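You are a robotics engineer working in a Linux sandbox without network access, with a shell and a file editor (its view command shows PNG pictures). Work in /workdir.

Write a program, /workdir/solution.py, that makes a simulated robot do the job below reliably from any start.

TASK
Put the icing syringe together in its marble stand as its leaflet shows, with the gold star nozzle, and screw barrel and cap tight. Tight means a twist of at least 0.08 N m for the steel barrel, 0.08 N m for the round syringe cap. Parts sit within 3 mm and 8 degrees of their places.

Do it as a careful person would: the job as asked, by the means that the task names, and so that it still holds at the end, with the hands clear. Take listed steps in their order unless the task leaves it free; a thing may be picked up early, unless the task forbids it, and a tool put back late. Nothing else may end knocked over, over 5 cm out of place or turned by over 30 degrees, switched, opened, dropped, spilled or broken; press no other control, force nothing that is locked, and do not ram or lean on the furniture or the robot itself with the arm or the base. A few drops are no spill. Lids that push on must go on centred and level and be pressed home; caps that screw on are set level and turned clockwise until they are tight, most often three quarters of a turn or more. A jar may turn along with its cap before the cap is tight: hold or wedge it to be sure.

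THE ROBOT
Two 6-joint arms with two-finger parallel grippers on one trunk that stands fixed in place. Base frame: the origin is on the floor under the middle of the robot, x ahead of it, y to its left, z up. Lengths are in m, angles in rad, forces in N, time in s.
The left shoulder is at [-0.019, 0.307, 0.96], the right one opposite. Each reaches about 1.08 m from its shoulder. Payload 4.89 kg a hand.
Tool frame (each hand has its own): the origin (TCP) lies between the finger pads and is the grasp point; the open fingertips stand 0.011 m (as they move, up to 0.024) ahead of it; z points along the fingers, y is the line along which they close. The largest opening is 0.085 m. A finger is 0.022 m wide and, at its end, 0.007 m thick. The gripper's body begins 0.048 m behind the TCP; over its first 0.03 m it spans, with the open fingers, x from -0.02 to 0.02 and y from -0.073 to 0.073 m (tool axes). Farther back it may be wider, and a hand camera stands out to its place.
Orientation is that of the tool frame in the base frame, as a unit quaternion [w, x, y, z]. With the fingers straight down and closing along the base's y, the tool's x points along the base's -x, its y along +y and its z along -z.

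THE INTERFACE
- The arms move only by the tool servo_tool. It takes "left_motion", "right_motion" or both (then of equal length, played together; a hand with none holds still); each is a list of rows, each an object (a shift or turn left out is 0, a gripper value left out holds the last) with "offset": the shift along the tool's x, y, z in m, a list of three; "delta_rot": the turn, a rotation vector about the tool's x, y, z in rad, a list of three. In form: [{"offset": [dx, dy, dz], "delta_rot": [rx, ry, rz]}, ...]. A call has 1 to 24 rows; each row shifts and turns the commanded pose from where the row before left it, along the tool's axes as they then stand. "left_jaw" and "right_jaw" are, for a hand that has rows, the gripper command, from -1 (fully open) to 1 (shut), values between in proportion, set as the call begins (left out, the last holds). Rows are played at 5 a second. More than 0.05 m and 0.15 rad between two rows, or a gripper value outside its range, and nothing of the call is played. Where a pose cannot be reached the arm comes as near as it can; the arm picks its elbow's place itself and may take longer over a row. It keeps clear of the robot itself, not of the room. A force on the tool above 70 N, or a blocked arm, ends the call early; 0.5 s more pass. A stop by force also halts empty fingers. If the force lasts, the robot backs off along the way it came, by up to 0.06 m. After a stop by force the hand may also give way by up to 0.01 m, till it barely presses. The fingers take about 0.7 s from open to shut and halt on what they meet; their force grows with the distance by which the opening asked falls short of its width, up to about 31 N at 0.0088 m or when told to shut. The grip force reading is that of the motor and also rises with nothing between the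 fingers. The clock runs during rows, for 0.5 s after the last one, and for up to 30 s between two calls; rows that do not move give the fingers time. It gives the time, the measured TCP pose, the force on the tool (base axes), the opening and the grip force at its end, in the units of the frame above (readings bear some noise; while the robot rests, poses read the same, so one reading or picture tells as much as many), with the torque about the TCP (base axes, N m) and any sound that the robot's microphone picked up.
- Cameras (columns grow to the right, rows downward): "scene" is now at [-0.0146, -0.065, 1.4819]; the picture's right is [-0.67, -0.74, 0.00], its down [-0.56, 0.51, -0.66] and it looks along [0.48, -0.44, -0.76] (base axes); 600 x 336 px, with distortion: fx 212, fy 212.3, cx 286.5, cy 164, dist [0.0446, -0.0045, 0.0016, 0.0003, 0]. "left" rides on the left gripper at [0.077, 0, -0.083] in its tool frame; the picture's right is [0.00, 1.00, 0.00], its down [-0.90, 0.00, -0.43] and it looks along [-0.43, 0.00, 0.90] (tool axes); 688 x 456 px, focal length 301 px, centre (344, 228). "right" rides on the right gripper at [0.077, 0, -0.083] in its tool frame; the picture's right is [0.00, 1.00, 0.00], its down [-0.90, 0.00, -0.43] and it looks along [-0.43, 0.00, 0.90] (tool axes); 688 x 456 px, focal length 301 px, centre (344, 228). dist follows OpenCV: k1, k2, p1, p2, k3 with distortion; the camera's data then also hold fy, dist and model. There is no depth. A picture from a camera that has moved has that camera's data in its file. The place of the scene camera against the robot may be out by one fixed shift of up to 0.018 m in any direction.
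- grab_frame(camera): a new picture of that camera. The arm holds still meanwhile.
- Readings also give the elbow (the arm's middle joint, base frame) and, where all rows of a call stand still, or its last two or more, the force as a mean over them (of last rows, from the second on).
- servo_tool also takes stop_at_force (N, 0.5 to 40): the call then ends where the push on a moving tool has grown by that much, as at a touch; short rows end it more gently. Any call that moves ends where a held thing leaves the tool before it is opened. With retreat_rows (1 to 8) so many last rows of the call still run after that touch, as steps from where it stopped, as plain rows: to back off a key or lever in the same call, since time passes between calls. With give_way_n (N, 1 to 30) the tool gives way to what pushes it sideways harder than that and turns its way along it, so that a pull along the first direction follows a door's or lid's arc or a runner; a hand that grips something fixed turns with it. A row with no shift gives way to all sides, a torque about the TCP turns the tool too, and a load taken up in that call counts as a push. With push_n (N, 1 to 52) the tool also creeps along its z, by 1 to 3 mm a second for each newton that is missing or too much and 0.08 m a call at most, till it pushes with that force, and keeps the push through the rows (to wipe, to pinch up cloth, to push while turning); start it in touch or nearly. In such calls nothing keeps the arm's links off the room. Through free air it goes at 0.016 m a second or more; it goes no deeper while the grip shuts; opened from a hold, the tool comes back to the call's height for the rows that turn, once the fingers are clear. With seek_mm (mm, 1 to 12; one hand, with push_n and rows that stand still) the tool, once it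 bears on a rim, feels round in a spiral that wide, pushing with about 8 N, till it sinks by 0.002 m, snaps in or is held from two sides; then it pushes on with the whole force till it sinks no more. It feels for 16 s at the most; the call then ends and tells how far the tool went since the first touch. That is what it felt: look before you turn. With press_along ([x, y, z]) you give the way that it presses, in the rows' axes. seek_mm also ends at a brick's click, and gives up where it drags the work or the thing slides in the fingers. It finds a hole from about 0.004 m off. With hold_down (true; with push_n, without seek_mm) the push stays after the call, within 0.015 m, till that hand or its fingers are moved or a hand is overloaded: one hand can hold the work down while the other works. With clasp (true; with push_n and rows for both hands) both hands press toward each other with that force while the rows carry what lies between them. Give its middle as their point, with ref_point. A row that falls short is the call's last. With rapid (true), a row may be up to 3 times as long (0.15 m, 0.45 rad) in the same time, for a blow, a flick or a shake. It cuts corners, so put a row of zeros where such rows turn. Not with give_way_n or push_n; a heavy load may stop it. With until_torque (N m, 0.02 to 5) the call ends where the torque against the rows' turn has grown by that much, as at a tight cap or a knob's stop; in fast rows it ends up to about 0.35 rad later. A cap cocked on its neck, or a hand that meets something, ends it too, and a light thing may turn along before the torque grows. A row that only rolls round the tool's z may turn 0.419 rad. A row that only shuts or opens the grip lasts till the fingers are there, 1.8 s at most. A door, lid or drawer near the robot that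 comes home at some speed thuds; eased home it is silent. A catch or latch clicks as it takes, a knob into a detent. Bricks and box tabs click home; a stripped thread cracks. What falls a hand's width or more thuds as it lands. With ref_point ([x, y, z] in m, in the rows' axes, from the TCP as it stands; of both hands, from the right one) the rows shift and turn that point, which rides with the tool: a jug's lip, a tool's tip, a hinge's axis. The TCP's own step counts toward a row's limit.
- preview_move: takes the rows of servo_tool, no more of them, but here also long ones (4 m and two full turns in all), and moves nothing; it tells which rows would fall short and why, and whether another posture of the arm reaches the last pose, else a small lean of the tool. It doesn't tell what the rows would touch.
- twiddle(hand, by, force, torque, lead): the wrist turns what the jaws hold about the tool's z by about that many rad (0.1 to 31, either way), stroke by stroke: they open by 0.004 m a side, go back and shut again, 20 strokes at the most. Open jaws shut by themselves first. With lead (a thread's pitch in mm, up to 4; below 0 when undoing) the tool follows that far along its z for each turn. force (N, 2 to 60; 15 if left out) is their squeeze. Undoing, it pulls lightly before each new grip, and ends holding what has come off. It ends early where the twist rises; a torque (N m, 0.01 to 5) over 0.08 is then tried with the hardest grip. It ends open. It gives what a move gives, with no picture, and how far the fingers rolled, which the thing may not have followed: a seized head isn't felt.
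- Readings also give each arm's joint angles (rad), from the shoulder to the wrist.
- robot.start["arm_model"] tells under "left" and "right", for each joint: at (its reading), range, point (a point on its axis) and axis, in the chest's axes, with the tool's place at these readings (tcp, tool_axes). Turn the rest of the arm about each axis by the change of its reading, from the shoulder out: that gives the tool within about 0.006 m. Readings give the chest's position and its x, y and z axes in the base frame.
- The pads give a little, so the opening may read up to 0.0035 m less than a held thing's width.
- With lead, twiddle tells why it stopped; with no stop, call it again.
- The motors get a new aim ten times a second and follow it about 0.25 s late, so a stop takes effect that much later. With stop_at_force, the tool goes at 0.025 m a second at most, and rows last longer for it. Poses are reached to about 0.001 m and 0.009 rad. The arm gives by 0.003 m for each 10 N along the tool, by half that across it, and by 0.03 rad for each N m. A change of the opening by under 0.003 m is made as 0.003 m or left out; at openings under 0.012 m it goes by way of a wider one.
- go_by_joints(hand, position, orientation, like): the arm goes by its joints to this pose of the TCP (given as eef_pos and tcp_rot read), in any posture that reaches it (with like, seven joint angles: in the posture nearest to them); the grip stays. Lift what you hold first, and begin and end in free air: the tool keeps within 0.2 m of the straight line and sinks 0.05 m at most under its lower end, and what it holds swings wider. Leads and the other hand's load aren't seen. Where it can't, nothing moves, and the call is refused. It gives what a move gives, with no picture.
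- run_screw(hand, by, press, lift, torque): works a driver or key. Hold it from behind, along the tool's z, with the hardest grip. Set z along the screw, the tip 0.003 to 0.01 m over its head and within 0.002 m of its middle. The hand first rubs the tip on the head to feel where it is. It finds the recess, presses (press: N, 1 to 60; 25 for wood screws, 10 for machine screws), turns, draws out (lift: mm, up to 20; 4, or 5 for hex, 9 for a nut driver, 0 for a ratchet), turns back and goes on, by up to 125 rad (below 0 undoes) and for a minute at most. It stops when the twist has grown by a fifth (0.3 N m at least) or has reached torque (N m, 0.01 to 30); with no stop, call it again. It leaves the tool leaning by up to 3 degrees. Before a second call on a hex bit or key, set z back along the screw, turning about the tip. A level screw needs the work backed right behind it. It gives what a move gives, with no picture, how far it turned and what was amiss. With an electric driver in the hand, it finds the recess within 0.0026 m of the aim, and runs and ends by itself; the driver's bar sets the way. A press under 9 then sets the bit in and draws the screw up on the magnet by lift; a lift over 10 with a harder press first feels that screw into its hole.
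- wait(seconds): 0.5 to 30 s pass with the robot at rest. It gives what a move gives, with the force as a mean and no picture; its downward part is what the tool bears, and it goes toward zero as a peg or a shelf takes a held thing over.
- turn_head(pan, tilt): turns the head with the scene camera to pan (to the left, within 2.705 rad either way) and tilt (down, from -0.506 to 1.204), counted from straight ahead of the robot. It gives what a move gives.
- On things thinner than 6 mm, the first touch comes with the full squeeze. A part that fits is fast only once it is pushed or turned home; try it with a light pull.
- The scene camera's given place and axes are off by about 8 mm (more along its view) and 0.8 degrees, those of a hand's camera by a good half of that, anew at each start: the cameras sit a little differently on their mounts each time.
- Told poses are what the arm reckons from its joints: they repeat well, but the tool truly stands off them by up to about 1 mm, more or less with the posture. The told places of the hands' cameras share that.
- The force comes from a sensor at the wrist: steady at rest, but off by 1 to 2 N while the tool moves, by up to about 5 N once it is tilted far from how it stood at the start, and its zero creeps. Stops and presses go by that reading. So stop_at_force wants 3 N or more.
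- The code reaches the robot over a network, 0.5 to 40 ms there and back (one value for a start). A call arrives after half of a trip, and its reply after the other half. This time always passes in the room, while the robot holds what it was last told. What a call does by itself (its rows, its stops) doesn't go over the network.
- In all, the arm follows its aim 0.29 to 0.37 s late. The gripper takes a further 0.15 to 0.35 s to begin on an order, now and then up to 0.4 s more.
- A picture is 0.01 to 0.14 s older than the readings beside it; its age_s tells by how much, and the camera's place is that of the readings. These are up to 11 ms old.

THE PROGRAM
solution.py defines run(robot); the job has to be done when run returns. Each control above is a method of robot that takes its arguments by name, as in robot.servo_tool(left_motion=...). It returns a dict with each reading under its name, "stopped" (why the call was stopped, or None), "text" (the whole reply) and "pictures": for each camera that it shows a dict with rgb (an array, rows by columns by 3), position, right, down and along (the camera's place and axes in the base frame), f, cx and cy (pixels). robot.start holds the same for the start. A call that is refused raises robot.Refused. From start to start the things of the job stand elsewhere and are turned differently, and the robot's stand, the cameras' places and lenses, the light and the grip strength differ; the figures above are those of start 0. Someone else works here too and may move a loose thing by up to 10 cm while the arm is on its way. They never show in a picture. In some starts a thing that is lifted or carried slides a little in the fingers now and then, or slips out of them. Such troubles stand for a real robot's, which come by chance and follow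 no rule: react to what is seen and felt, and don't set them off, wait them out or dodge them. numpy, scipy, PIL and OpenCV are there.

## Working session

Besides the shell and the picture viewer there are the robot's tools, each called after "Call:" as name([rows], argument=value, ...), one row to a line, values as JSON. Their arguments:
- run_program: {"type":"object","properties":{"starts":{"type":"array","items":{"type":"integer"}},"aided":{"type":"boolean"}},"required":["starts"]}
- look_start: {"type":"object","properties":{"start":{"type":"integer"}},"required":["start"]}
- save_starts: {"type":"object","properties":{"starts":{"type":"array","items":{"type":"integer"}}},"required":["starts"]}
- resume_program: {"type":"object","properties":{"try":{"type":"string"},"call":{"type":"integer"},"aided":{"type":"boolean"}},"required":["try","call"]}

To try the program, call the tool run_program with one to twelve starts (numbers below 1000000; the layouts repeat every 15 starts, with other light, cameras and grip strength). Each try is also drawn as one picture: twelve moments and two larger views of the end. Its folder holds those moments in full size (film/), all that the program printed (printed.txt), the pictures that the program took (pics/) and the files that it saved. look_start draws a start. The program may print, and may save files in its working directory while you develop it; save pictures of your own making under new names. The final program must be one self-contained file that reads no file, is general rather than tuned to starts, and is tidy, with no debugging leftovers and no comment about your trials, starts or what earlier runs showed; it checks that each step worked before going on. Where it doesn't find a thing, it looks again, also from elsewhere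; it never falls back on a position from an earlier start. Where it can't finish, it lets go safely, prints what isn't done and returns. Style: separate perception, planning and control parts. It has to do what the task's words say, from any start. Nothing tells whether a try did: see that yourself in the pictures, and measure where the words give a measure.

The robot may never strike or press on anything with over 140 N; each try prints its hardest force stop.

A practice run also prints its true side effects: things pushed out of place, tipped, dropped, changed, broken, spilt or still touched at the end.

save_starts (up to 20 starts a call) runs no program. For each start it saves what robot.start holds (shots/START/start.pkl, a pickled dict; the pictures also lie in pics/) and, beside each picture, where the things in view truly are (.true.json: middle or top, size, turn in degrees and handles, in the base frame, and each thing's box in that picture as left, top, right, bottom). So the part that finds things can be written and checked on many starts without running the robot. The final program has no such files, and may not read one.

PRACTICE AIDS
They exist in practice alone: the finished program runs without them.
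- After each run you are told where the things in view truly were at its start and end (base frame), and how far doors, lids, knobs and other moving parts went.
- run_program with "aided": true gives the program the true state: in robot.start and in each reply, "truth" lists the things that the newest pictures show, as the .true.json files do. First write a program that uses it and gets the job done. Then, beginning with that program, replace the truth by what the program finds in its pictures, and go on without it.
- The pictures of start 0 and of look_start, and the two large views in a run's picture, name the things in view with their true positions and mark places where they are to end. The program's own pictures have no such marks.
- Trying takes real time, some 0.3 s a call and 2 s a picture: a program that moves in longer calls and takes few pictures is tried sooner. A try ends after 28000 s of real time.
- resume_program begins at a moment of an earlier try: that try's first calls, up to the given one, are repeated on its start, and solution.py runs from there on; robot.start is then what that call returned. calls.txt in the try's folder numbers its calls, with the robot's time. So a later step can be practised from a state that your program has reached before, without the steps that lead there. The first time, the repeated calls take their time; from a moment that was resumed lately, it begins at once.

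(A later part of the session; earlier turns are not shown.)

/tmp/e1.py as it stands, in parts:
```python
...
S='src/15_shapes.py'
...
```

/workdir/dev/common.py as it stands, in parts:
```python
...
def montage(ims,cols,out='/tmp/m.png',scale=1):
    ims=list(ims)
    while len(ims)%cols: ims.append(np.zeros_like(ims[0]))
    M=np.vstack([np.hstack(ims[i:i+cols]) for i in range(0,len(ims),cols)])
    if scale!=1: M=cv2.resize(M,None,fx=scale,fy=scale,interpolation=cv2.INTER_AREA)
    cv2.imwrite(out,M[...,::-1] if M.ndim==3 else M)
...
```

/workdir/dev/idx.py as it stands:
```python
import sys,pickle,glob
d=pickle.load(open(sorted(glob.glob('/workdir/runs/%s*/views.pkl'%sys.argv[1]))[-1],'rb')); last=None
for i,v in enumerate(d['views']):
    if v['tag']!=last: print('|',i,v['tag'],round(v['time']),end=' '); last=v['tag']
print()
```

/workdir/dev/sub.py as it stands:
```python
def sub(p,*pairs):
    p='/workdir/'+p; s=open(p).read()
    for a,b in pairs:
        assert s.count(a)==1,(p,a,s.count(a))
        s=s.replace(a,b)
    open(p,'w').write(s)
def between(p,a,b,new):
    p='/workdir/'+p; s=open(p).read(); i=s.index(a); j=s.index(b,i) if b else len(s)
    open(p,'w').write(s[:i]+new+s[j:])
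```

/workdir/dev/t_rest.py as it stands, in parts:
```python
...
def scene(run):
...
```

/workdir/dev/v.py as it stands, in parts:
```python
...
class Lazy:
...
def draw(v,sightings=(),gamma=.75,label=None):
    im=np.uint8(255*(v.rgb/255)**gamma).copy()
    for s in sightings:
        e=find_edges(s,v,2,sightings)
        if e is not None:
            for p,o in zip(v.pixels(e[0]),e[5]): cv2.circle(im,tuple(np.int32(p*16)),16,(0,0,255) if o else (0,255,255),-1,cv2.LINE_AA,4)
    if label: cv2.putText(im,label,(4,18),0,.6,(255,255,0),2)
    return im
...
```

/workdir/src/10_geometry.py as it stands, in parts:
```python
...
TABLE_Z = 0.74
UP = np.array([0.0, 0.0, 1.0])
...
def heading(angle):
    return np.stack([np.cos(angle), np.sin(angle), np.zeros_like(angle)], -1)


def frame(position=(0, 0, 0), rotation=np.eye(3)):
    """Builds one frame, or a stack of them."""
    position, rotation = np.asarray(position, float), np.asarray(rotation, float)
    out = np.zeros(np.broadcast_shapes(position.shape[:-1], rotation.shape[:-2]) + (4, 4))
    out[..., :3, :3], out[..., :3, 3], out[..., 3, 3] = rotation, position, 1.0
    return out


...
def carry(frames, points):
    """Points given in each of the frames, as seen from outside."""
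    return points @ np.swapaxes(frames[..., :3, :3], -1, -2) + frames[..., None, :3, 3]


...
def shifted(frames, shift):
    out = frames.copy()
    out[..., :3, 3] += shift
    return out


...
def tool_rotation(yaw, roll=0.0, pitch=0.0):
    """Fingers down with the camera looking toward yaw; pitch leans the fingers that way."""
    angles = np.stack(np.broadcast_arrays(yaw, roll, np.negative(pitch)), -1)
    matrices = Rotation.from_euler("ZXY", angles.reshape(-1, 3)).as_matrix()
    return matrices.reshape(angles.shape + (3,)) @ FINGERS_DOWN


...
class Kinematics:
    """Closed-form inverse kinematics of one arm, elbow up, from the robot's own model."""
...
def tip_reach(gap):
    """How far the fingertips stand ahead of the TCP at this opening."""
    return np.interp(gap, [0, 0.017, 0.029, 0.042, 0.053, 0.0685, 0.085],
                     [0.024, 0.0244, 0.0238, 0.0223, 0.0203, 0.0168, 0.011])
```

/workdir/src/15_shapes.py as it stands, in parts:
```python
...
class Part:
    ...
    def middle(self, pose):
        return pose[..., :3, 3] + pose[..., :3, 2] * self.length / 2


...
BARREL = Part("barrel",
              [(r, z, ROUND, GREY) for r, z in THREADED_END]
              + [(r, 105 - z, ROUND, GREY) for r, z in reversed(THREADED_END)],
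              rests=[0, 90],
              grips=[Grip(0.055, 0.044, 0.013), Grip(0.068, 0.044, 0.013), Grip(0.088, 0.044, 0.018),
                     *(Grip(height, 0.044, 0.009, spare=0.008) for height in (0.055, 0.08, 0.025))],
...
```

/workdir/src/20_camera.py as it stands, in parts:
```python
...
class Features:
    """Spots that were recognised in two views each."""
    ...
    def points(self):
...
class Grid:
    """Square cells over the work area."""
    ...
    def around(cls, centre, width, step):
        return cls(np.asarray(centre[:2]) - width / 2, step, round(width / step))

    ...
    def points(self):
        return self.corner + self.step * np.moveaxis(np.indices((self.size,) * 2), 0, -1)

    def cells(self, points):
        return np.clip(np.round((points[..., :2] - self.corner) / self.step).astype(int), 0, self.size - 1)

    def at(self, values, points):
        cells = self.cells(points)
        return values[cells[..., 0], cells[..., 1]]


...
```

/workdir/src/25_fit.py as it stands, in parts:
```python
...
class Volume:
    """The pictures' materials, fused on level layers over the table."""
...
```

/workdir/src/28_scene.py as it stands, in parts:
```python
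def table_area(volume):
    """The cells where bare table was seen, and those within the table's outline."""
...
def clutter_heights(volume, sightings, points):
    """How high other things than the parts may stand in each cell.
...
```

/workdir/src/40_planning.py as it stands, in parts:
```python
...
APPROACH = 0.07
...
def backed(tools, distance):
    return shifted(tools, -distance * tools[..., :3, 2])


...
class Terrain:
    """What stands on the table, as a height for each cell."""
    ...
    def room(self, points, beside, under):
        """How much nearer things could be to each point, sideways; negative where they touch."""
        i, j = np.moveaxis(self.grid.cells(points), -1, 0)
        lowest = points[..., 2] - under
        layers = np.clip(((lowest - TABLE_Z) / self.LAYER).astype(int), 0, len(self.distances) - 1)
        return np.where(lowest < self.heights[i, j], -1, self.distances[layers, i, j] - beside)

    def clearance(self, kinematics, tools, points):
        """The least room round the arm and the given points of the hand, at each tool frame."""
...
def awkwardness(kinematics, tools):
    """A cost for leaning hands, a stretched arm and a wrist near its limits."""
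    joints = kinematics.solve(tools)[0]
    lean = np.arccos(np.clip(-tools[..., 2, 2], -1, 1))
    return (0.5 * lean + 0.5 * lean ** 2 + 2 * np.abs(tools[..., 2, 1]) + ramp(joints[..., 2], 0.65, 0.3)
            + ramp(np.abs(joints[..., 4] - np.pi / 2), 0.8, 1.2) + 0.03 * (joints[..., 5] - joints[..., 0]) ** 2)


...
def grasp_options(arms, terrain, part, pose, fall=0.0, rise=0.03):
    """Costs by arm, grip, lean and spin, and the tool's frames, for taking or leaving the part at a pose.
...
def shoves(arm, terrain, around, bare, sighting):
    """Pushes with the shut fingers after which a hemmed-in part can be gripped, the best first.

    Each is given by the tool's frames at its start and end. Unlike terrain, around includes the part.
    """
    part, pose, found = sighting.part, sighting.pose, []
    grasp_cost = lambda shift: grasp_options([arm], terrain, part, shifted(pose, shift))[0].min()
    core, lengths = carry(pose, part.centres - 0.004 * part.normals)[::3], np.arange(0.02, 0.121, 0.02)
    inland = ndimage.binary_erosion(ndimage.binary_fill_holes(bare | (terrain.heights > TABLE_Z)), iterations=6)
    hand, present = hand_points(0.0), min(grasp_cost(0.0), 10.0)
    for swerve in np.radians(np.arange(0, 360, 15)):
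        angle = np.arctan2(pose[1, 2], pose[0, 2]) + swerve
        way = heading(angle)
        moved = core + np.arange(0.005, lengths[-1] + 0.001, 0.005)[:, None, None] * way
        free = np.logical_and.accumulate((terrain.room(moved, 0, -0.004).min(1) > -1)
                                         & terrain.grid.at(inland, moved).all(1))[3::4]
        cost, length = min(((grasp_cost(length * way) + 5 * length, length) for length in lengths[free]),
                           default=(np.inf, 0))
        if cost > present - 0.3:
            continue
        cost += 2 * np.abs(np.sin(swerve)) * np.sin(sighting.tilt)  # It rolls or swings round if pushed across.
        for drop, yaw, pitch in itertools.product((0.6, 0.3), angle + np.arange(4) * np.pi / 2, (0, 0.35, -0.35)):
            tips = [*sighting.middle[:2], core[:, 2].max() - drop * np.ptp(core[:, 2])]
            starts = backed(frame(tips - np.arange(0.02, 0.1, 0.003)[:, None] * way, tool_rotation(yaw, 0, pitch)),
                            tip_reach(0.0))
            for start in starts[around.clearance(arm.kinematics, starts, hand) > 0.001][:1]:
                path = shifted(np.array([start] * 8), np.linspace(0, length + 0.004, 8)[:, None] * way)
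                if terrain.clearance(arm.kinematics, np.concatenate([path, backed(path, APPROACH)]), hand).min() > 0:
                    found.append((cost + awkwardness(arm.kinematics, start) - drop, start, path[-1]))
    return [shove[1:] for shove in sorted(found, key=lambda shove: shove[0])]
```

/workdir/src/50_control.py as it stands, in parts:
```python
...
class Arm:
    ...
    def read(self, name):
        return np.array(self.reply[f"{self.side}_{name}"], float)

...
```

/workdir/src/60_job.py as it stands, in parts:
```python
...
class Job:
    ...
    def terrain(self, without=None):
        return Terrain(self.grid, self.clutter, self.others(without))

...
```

```bash
cd /workdir && P='MISHAP|DROP|TRANSFER|identify [0-9]|SHOVED|closer|SCREWED|no way$'; for s in 46 47 48 50; do echo == $s; grep -E "$P" runs/019_start$s/log.txt | grep -v "MISHAP.*forced" | sed -E 's/(identify [0-9]+ \|[^|]*).*/\1/' | cut -c1-150 | sed -n '2,40p' | uniq -f1; done
```

```text
== 46
  59.0 identify 16 | lar 0.90 t0 [0.1, 0.7, 0.0] T0 
  98.9 TRANSFER collar right g0 final [-27.9, -0.0, 0.0] [-9.6, 0.0, 0.0]
 111.9 FORCED DROP collar u 0.44 [632.3, -279.2, 803.2]
 141.4 identify 8 | lar 0.93 t0 [0.4, 0.7, -0.0] T0 
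 159.8 TRANSFER collar right g0 final [-22.5, -0.0, 0.0] [-9.5, 0.0, 0.0]
 190.1 TRANSFER star nozzle right g0 final [50.5, 0.0, -0.0] [4.8, 0.0, 0.0]
 238.2 TRANSFER barrel right g0 final [-1.0, 0.0, 30.0] [-145.5, -0.0, -60.0]
 256.1 FORCED DROP barrel u 0.88 [789.6, -115.3, 872.0]
 284.0 identify 8 | rel 0.71 t89 [0.0, 1.0, -0.1] T90 
 312.6 MISHAP in read_barrel  the barrel is no longer where it was TRUE [0.742, -0.227, 0.762] 90
 339.8 identify 8 | rel 0.66 t90 [0.5, 0.4, -0.1] T90 
 379.3 TRANSFER barrel right g0 final [126.9, -0.0, -30.0] [-10.5, 0.0, 60.0]
 498.8 SCREWED True
 516.7 TRANSFER plunger right g0 final [-0.8, -0.0, 15.0] [4.0, 0.0, 15.0]
 529.3 FORCED DROP plunger u 0.45 [759.9, -224.5, 942.0]
 558.9 identify 8 | ger 0.72 t95 [0.0, -0.1, -0.5] T95 
 579.1 TRANSFER plunger right g1 to t0 [153.9, 0.0, 20.0] [-60.0, 0.0, -75.0]
 612.5 TRANSFER plunger right g0 final [0.0, 0.0, 15.0] [4.2, 0.0, 15.0]
 652.8 TRANSFER cap right g1 final [2.1, 0.0, -0.0] [-10.9, 0.0, 0.0]
 765.9 SCREWED True
== 47
  55.0 TRANSFER collar right g0 final [68.6, -0.0, -0.0] [11.9, 0.0, 0.0]
  59.1 MISHAP in pick collar the fingers touched something beside the collar TRUE [0.489, 0.074, 0.754] 0
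  91.8 identify 8 | lar 0.89 t0 [-1.6, 0.2, 0.0] T0 
 126.1 identify 15 | lar 0.90 t0 [-1.6, 0.2, 0.0] T0 
 149.3 TRANSFER collar right g0 final [7.3, 0.0, 0.0] [11.9, 0.0, 0.0]
 163.7 FORCED DROP collar u 0.93 [646.2, 5.6, 835.4]
 193.9 identify 8 | lar 0.82 t0L [-1.5, 0.9, -0.2] T0 
 228.6 identify 15 | lar 0.83 t0L [-1.4, 0.8, 0.0] T0 
 269.7 identify 15 | lar 0.81 t0L [-1.5, 1.0, -0.1] T0 
 303.1 closer collar 0.85 t0 [-1.2, 1.0, 0.1] 0
 306.2 TRANSFER collar right g0 final [12.0, -0.4, 0.5] [11.9, -0.0, 0.0]
 341.2 TRANSFER star nozzle right g0 final [12.8, -0.0, 15.0] [-3.3, 0.0, 15.0]
 389.1 TRANSFER barrel right g4 final [-142.7, 0.0, -0.0] [-63.2, 0.0, -90.0]
 401.4 FORCED DROP barrel u 0.27 [751.7, -61.8, 827.3]
 429.2 identify 8 | rel 0.70 t90 [-0.8, -0.1, -0.1] T90 
 472.7 TRANSFER barrel right g0 final [66.6, -0.0, -15.0] [41.9, 0.0, 75.0]
 597.9 SCREWED True
 620.9 TRANSFER plunger right g0 final [5.3, 0.0, 15.0] [-3.1, 0.0, 15.0]
 634.6 FORCED DROP plunger u 0.59 [752.3, 5.4, 1062.3]
 659.5 identify 8 | ger 0.74 t95 [-0.2, 0.7, -0.5] T95 
 683.5 TRANSFER plunger right g1 to t95 [-12.5, 0.0, 10.0] [-0.0, -0.0, 10.0]
 703.8 TRANSFER plunger right g3 final [0.0, -0.0, -5.0] [56.8, -0.0, 90.0]
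 752.8 TRANSFER cap right g1 final [-2.5, 0.0, -0.0] [-3.3, 0.0, 0.0]
 766.3 FORCED DROP cap u 0.42 [506.9, -41.7, 842.6]
 796.9 identify 8 | cap 0.95 t0 [-1.3, 0.8, 0.5] T0
 812.6 TRANSFER cap right g1 final [1.3, 0.0, -0.0] [-3.4, 0.0, 0.0]
 950.6 SCREWED True
== 48
  63.2 TRANSFER collar right g0 final [-10.8, -0.0, -0.0] [25.6, -0.0, 0.0]
  97.5 TRANSFER star nozzle right g0 final [2.9, -0.0, 0.0] [-4.7, 0.0, 0.0]
 110.4 FORCED DROP star nozzle u 0.90 [623.8, -512.2, 866.8]
 141.8 identify 8 | zle 0.77 t179 [-0.3, -1.1, 0.5] T180 
 162.7 TRANSFER star nozzle right g3 to t105 [-142.6, -0.0, -45.0] [45.0, 0.0, 30.0]
 217.6 identify 8 | zle 0.80 t71 [-0.4, -1.0, 0.1] T71 
 230.3 TRANSFER star nozzle right g0 final [49.1, 0.0, -41.0] [10.3, 0.0, 30.0]
 285.1 TRANSFER barrel right g3 final [-59.6, 15.0, -15.0] [-34.9, 0.0, 75.0]
 302.1 FORCED DROP barrel u 0.98 [618.5, -506.4, 874.6]
 333.9 identify 8 | rel 0.75 t89 [0.3, -0.4, -0.1] T90 
 376.4 TRANSFER barrel right g0 final [-69.1, -0.0, 15.0] [-79.8, 0.0, -75.0]
 498.4 SCREWED True
 514.6 TRANSFER plunger right g0 final [1.5, -0.0, 0.0] [-4.8, 0.0, 0.0]
 528.8 FORCED DROP plunger u 0.92 [606.6, -510.4, 1036.8]
 557.1 identify 8 | cap 0.94 t0 [0.1, -0.3, 0.5] T0
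 598.9 identify 16 | cap 0.94 t0 [0.0, -0.4, 0.5] T0
 647.1 identify 16 | cap 0.93 t0 [0.2, 0.0, 0.5] T0
 693.4 identify 16 | cap 0.93 t0 [0.0, -0.1, 0.5] T0
== 50
  62.3 TRANSFER collar right g0 final [-29.0, -0.0, 0.0] [-4.6, 0.0, 0.0]
  66.4 MISHAP in pick collar the fingers touched something beside the collar TRUE [0.459, -0.323, 0.754] 0
  97.3 identify 8 | lar 0.87 t0 [1.3, 0.3, -0.0] T0 
 115.3 TRANSFER collar right g0 final [-27.8, -0.0, 0.0] [-4.5, 0.0, 0.0]
 126.4 FORCED DROP collar u 0.29 [459.9, -323.3, 829.2]
 157.1 identify 8 | lar 0.87 t0 [1.3, 0.0, -0.0] T0 
 174.6 TRANSFER collar right g0 final [-27.7, 0.0, 0.0] [-4.5, 0.0, 0.0]
 208.4 TRANSFER star nozzle right g0 final [42.2, -0.0, -0.0] [-4.0, 0.0, 0.0]
 219.7 FORCED DROP star nozzle u 0.49 [483.4, -404.1, 857.9]
 252.3 identify 8 | zle 0.58 t179 [0.9, -1.1, 0.5] T180 
 268.7 TRANSFER star nozzle right g3 to t105 [5.4, 0.0, -45.0] [90.0, 0.0, 30.0]
 322.5 identify 8 | zle 0.66 t71 [1.3, -0.9, 0.1] T71 
 333.3 TRANSFER star nozzle right g0 final [79.4, 0.0, -26.0] [-63.6, 0.0, 45.0]
 387.9 TRANSFER barrel right g0 final [-60.6, 0.0, -30.0] [-48.8, 0.0, 60.0]
 510.6 SCREWED True
 526.6 TRANSFER plunger right g0 final [3.6, -0.0, 0.0] [-3.6, 0.0, 0.0]
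 569.5 TRANSFER cap right g1 final [0.5, -0.0, 0.0] [-3.7, 0.0, 0.0]
 690.1 SCREWED True
```

```bash
cd /workdir && python3 dev/idx.py 019_start45 | cut -c1-420 && cat >> dev/t_rest.py <<'E'
def scene_at(run,first,n=8):
    L=Lazy(run); V=L[first:first+n]; S=L[first+n].seen; k=next(i for i,v in enumerate(L.raw) if v['tag'].startswith('pick'))
    grid=Grid.around(np.mean([s.middle[:2] for s in L[k].seen.values()],0),1.3,.005); vol=Volume(V,grid)
    return grid,clutter_heights(vol,list(S.values()),Features(V).points()),table_area(vol)[0],S,[NS(kinematics=Kinematics(L.d['start'],a),side=a) for a in('right','left')],L
def topdown(T,ter,b,m,h=80,size=480):
    im=cv2.applyColorMap(np.uint8(np.clip((T.heights-TABLE_Z)/.15,0,1)**.5*255),cv2.COLORMAP_VIRIDIS)[...,::-1].copy(); im[~b&(T.heights<=TABLE_Z)]=(90,90,90)
    im[T.heights>ter.heights]=(255,80,80); i,j=T.grid.cells(m); return cv2.resize(im[i-h:i+h,j-h:j+h][::-1,::-1],(size,size),interpolation=0)
E
```

```text
| 0 find_work  9 | 1 survey  16 | 11 pick collar 63 | 14 survey  89 | 22 pick collar 127 | 25 transfer collar 139 | 26 inspect collar 152 | 28 pick star nozzle 161 | 31 transfer star nozzle 173 | 32 inspect star nozzle 187 | 34 read_barrel  199 | 36 survey  224 | 44 read_barrel  273 | 46 survey  298 | 54 read_barrel  347 | 56 survey  372 | 64 read_barrel  420 | 66 survey  446 | 74 read_barrel  493 | 76 survey  519 | 
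```

```bash
cd /workdir && cat > /tmp/t.py <<'E'
import sys; sys.argv=['x','-']
exec(open('/workdir/dev/t_rest.py').read())
grid,H,bare,S,arms,L=scene_at('019_start45',36)
p=BARREL; ter=Terrain(grid,H,[s for q,s in S.items() if q is not p]); T=Terrain(grid,H,list(S.values())); b=grid.at(bare,ter.grid.points)
montage([topdown(T,ter,b,S[p].middle,size=456),draw(L[39])[:,116:572],draw(L[44])[:,116:572]],3)
pose=S[p].pose; print(pose[:3,2])
for sw in (0,15,-15,180,165,195):
    a=np.arctan2(pose[1,2],pose[0,2])+np.radians(sw); way=heading(a); core=carry(pose, p.centres - 0.004 * p.normals)[::3]
    print(sw,way.round(1),[(round(l,2),bool(ter.room(core+l*way,0,-.004).min()>-1),round(float(grasp_options(arms[:1],ter,p,shifted(pose,l*way))[0].min()),1)) for l in np.arange(.02,.13,.02).tolist()])
print(len(shoves(arms[0],ter,T,b,S[p])))
E
python3 /tmp/t.py
```

```text
[ 9.99968594e-01 -7.92537349e-03  1.56519638e-06]
0 [ 1. -0.  0.] [(0.02, False, inf), (0.04, False, inf), (0.06, True, inf), (0.08, True, 2.9), (0.1, True, 1.2), (0.12, True, 0.6)]
15 [1.  0.3 0. ] [(0.02, True, inf), (0.04, True, inf), (0.06, True, 2.7), (0.08, True, 1.1), (0.1, True, 0.7), (0.12, True, 0.3)]
-15 [ 1.  -0.3  0. ] [(0.02, False, inf), (0.04, False, inf), (0.06, False, inf), (0.08, False, 3.1), (0.1, False, 2.6), (0.12, False, 2.1)]
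180 [-1.  0.  0.] [(0.02, False, inf), (0.04, False, 1.8), (0.06, False, 1.2), (0.08, False, 0.0), (0.1, True, 0.0), (0.12, True, 0.0)]
165 [-1.   0.3  0. ] [(0.02, True, inf), (0.04, True, 1.8), (0.06, True, 1.3), (0.08, True, 0.0), (0.1, True, 0.0), (0.12, True, 0.0)]
195 [-1.  -0.3  0. ] [(0.02, False, inf), (0.04, False, 1.9), (0.06, False, 1.5), (0.08, False, 0.1), (0.1, True, 0.0), (0.12, True, 0.0)]
0
```

View /tmp/m.png

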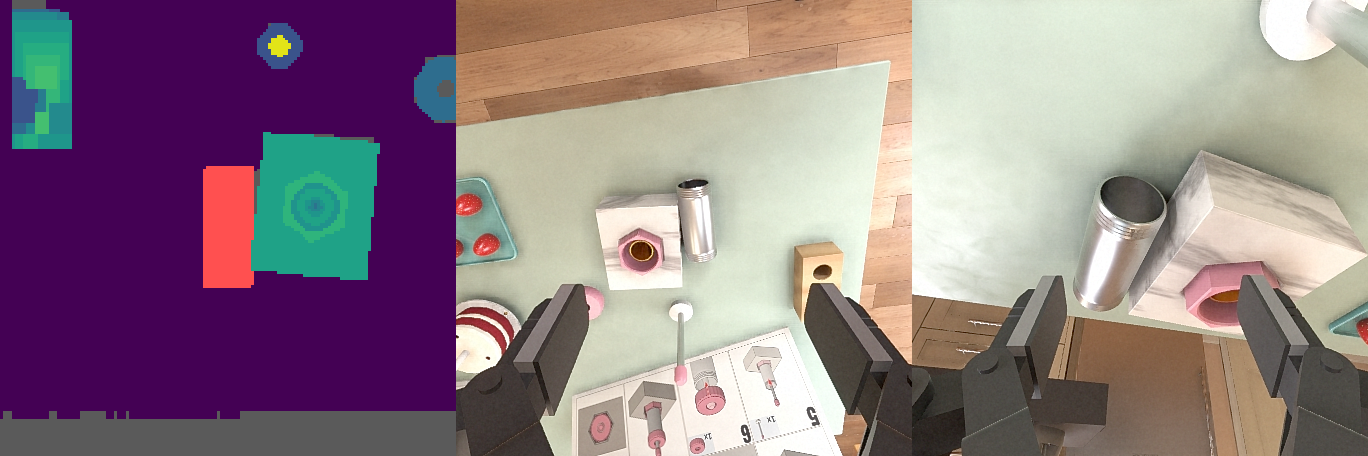

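```bash
cd /workdir && python3 - <<'E'
exec(open('/workdir/dev/sub.py').read())
P='src/40_planning.py'
sub(P,("carry(pose, part.centres - 0.004 * part.normals)[::3]","carry(pose @ frame(part.length / 2 * UP), 0.75 * (part.centres[::3] - part.length / 2 * UP))"))
between(P,"        for drop, yaw, pitch in","    return [shove","""        for drop, aside, yaw, pitch in itertools.product(
                (0.7, 0.2), (0, 0.006, -0.006), angle + np.arange(4) * np.pi / 2, (0, 0.35, -0.35)):
            tips = [*sighting.middle[:2], core[:, 2].max() - drop * np.ptp(core[:, 2])] + aside * np.cross(UP, way)
            starts = backed(frame(tips - np.arange(0.02, 0.1, 0.003)[:, None] * way, tool_rotation(yaw, 0, pitch)),
                            tip_reach(0.0))
            for start in starts[around.clearance(arm.kinematics, starts, hand) > 0.001][:1]:
                path = shifted(np.array([start] * 8), np.linspace(0, length + 0.004, 8)[:, None] * way)
                if terrain.clearance(arm.kinematics, np.concatenate([path, backed(path, APPROACH)]), hand).min() > 0:
                    found.append((cost + awkwardness(arm.kinematics, start) - drop + 50 * abs(aside), start, path[-1]))
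""")
E
python3 /tmp/t.py | tail -1; export OMP_NUM_THREADS=1; (python3 dev/t_bulk.py 1 016_start34 016_start37 016_start42 016_start38 > /tmp/o1 2>&1 &  python3 dev/t_bulk.py 2 016_start39 016_start40 016_start43 016_start44 > /tmp/o2 2>&1; wait); cat /tmp/o1 /tmp/o2 | grep -E "NONE|LOOP"
cat > /tmp/t2.py <<'E'
import sys; sys.argv=['x','-']
exec(open('/workdir/dev/t_rest.py').read())
ims=[]
for run in ['019_start%d'%s for s in range(45,51)]+['016_start%d'%s for s in (37,38,39,40,41,42,43,44)]:
    grid,H,bare,S,arms=scene(run); T=Terrain(grid,H,list(S.values())); b=grid.at(bare,T.grid.points); ims.append(topdown(T,Terrain(grid,H,[]),b,grid.points[130,130],h=230,size=280))
montage(ims,5)
E
python3 /tmp/t2.py
```

```text
82
   nozzle t0h:1g0 t71h:S63/1g0 t71:2g3 t180h:NONE[ 0.88 -0.05] t180:2g3 11s
   nozzle t0h:1g0 t71h:NONE[ 0.7  -0.07] t71:S104/1g0 t180h:2g5 t180:2g5 10s
   collar t0h:NONE[ 0.78 -0.12] t90h:2g0 t90:2g2 t180h:3g2 t180:3g2 15s
   nozzle t0h:1g0 t71h:S43/1g0 t71:NONE[ 0.79 -0.2 ] t180h:2g5 t180:2g5 10s
```

View /tmp/m.png

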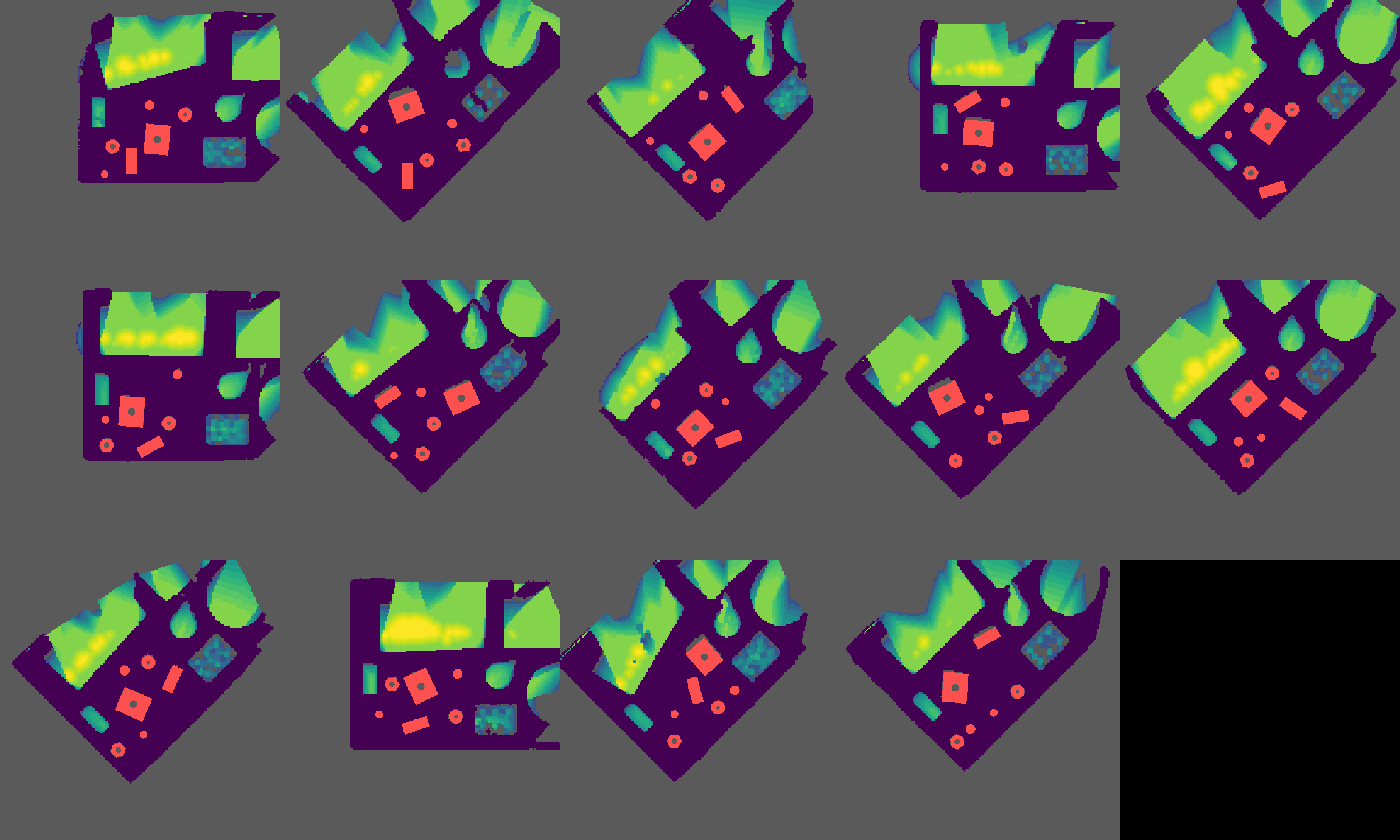

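```bash
cd /workdir && wc -l src/*.py && cat build.sh
```

```text
  163 src/10_geometry.py
  169 src/15_shapes.py
  201 src/20_camera.py
  236 src/25_fit.py
  104 src/28_scene.py
  260 src/40_planning.py
  146 src/50_control.py
  523 src/60_job.py
 1802 total
#!/bin/bash
cd /workdir; cat src/*.py > solution.py; for f in "$@"; do cat dev/$f.py >> solution.py; done; python3 -c "import ast;ast.parse(open('solution.py').read())" && wc -l solution.py
```

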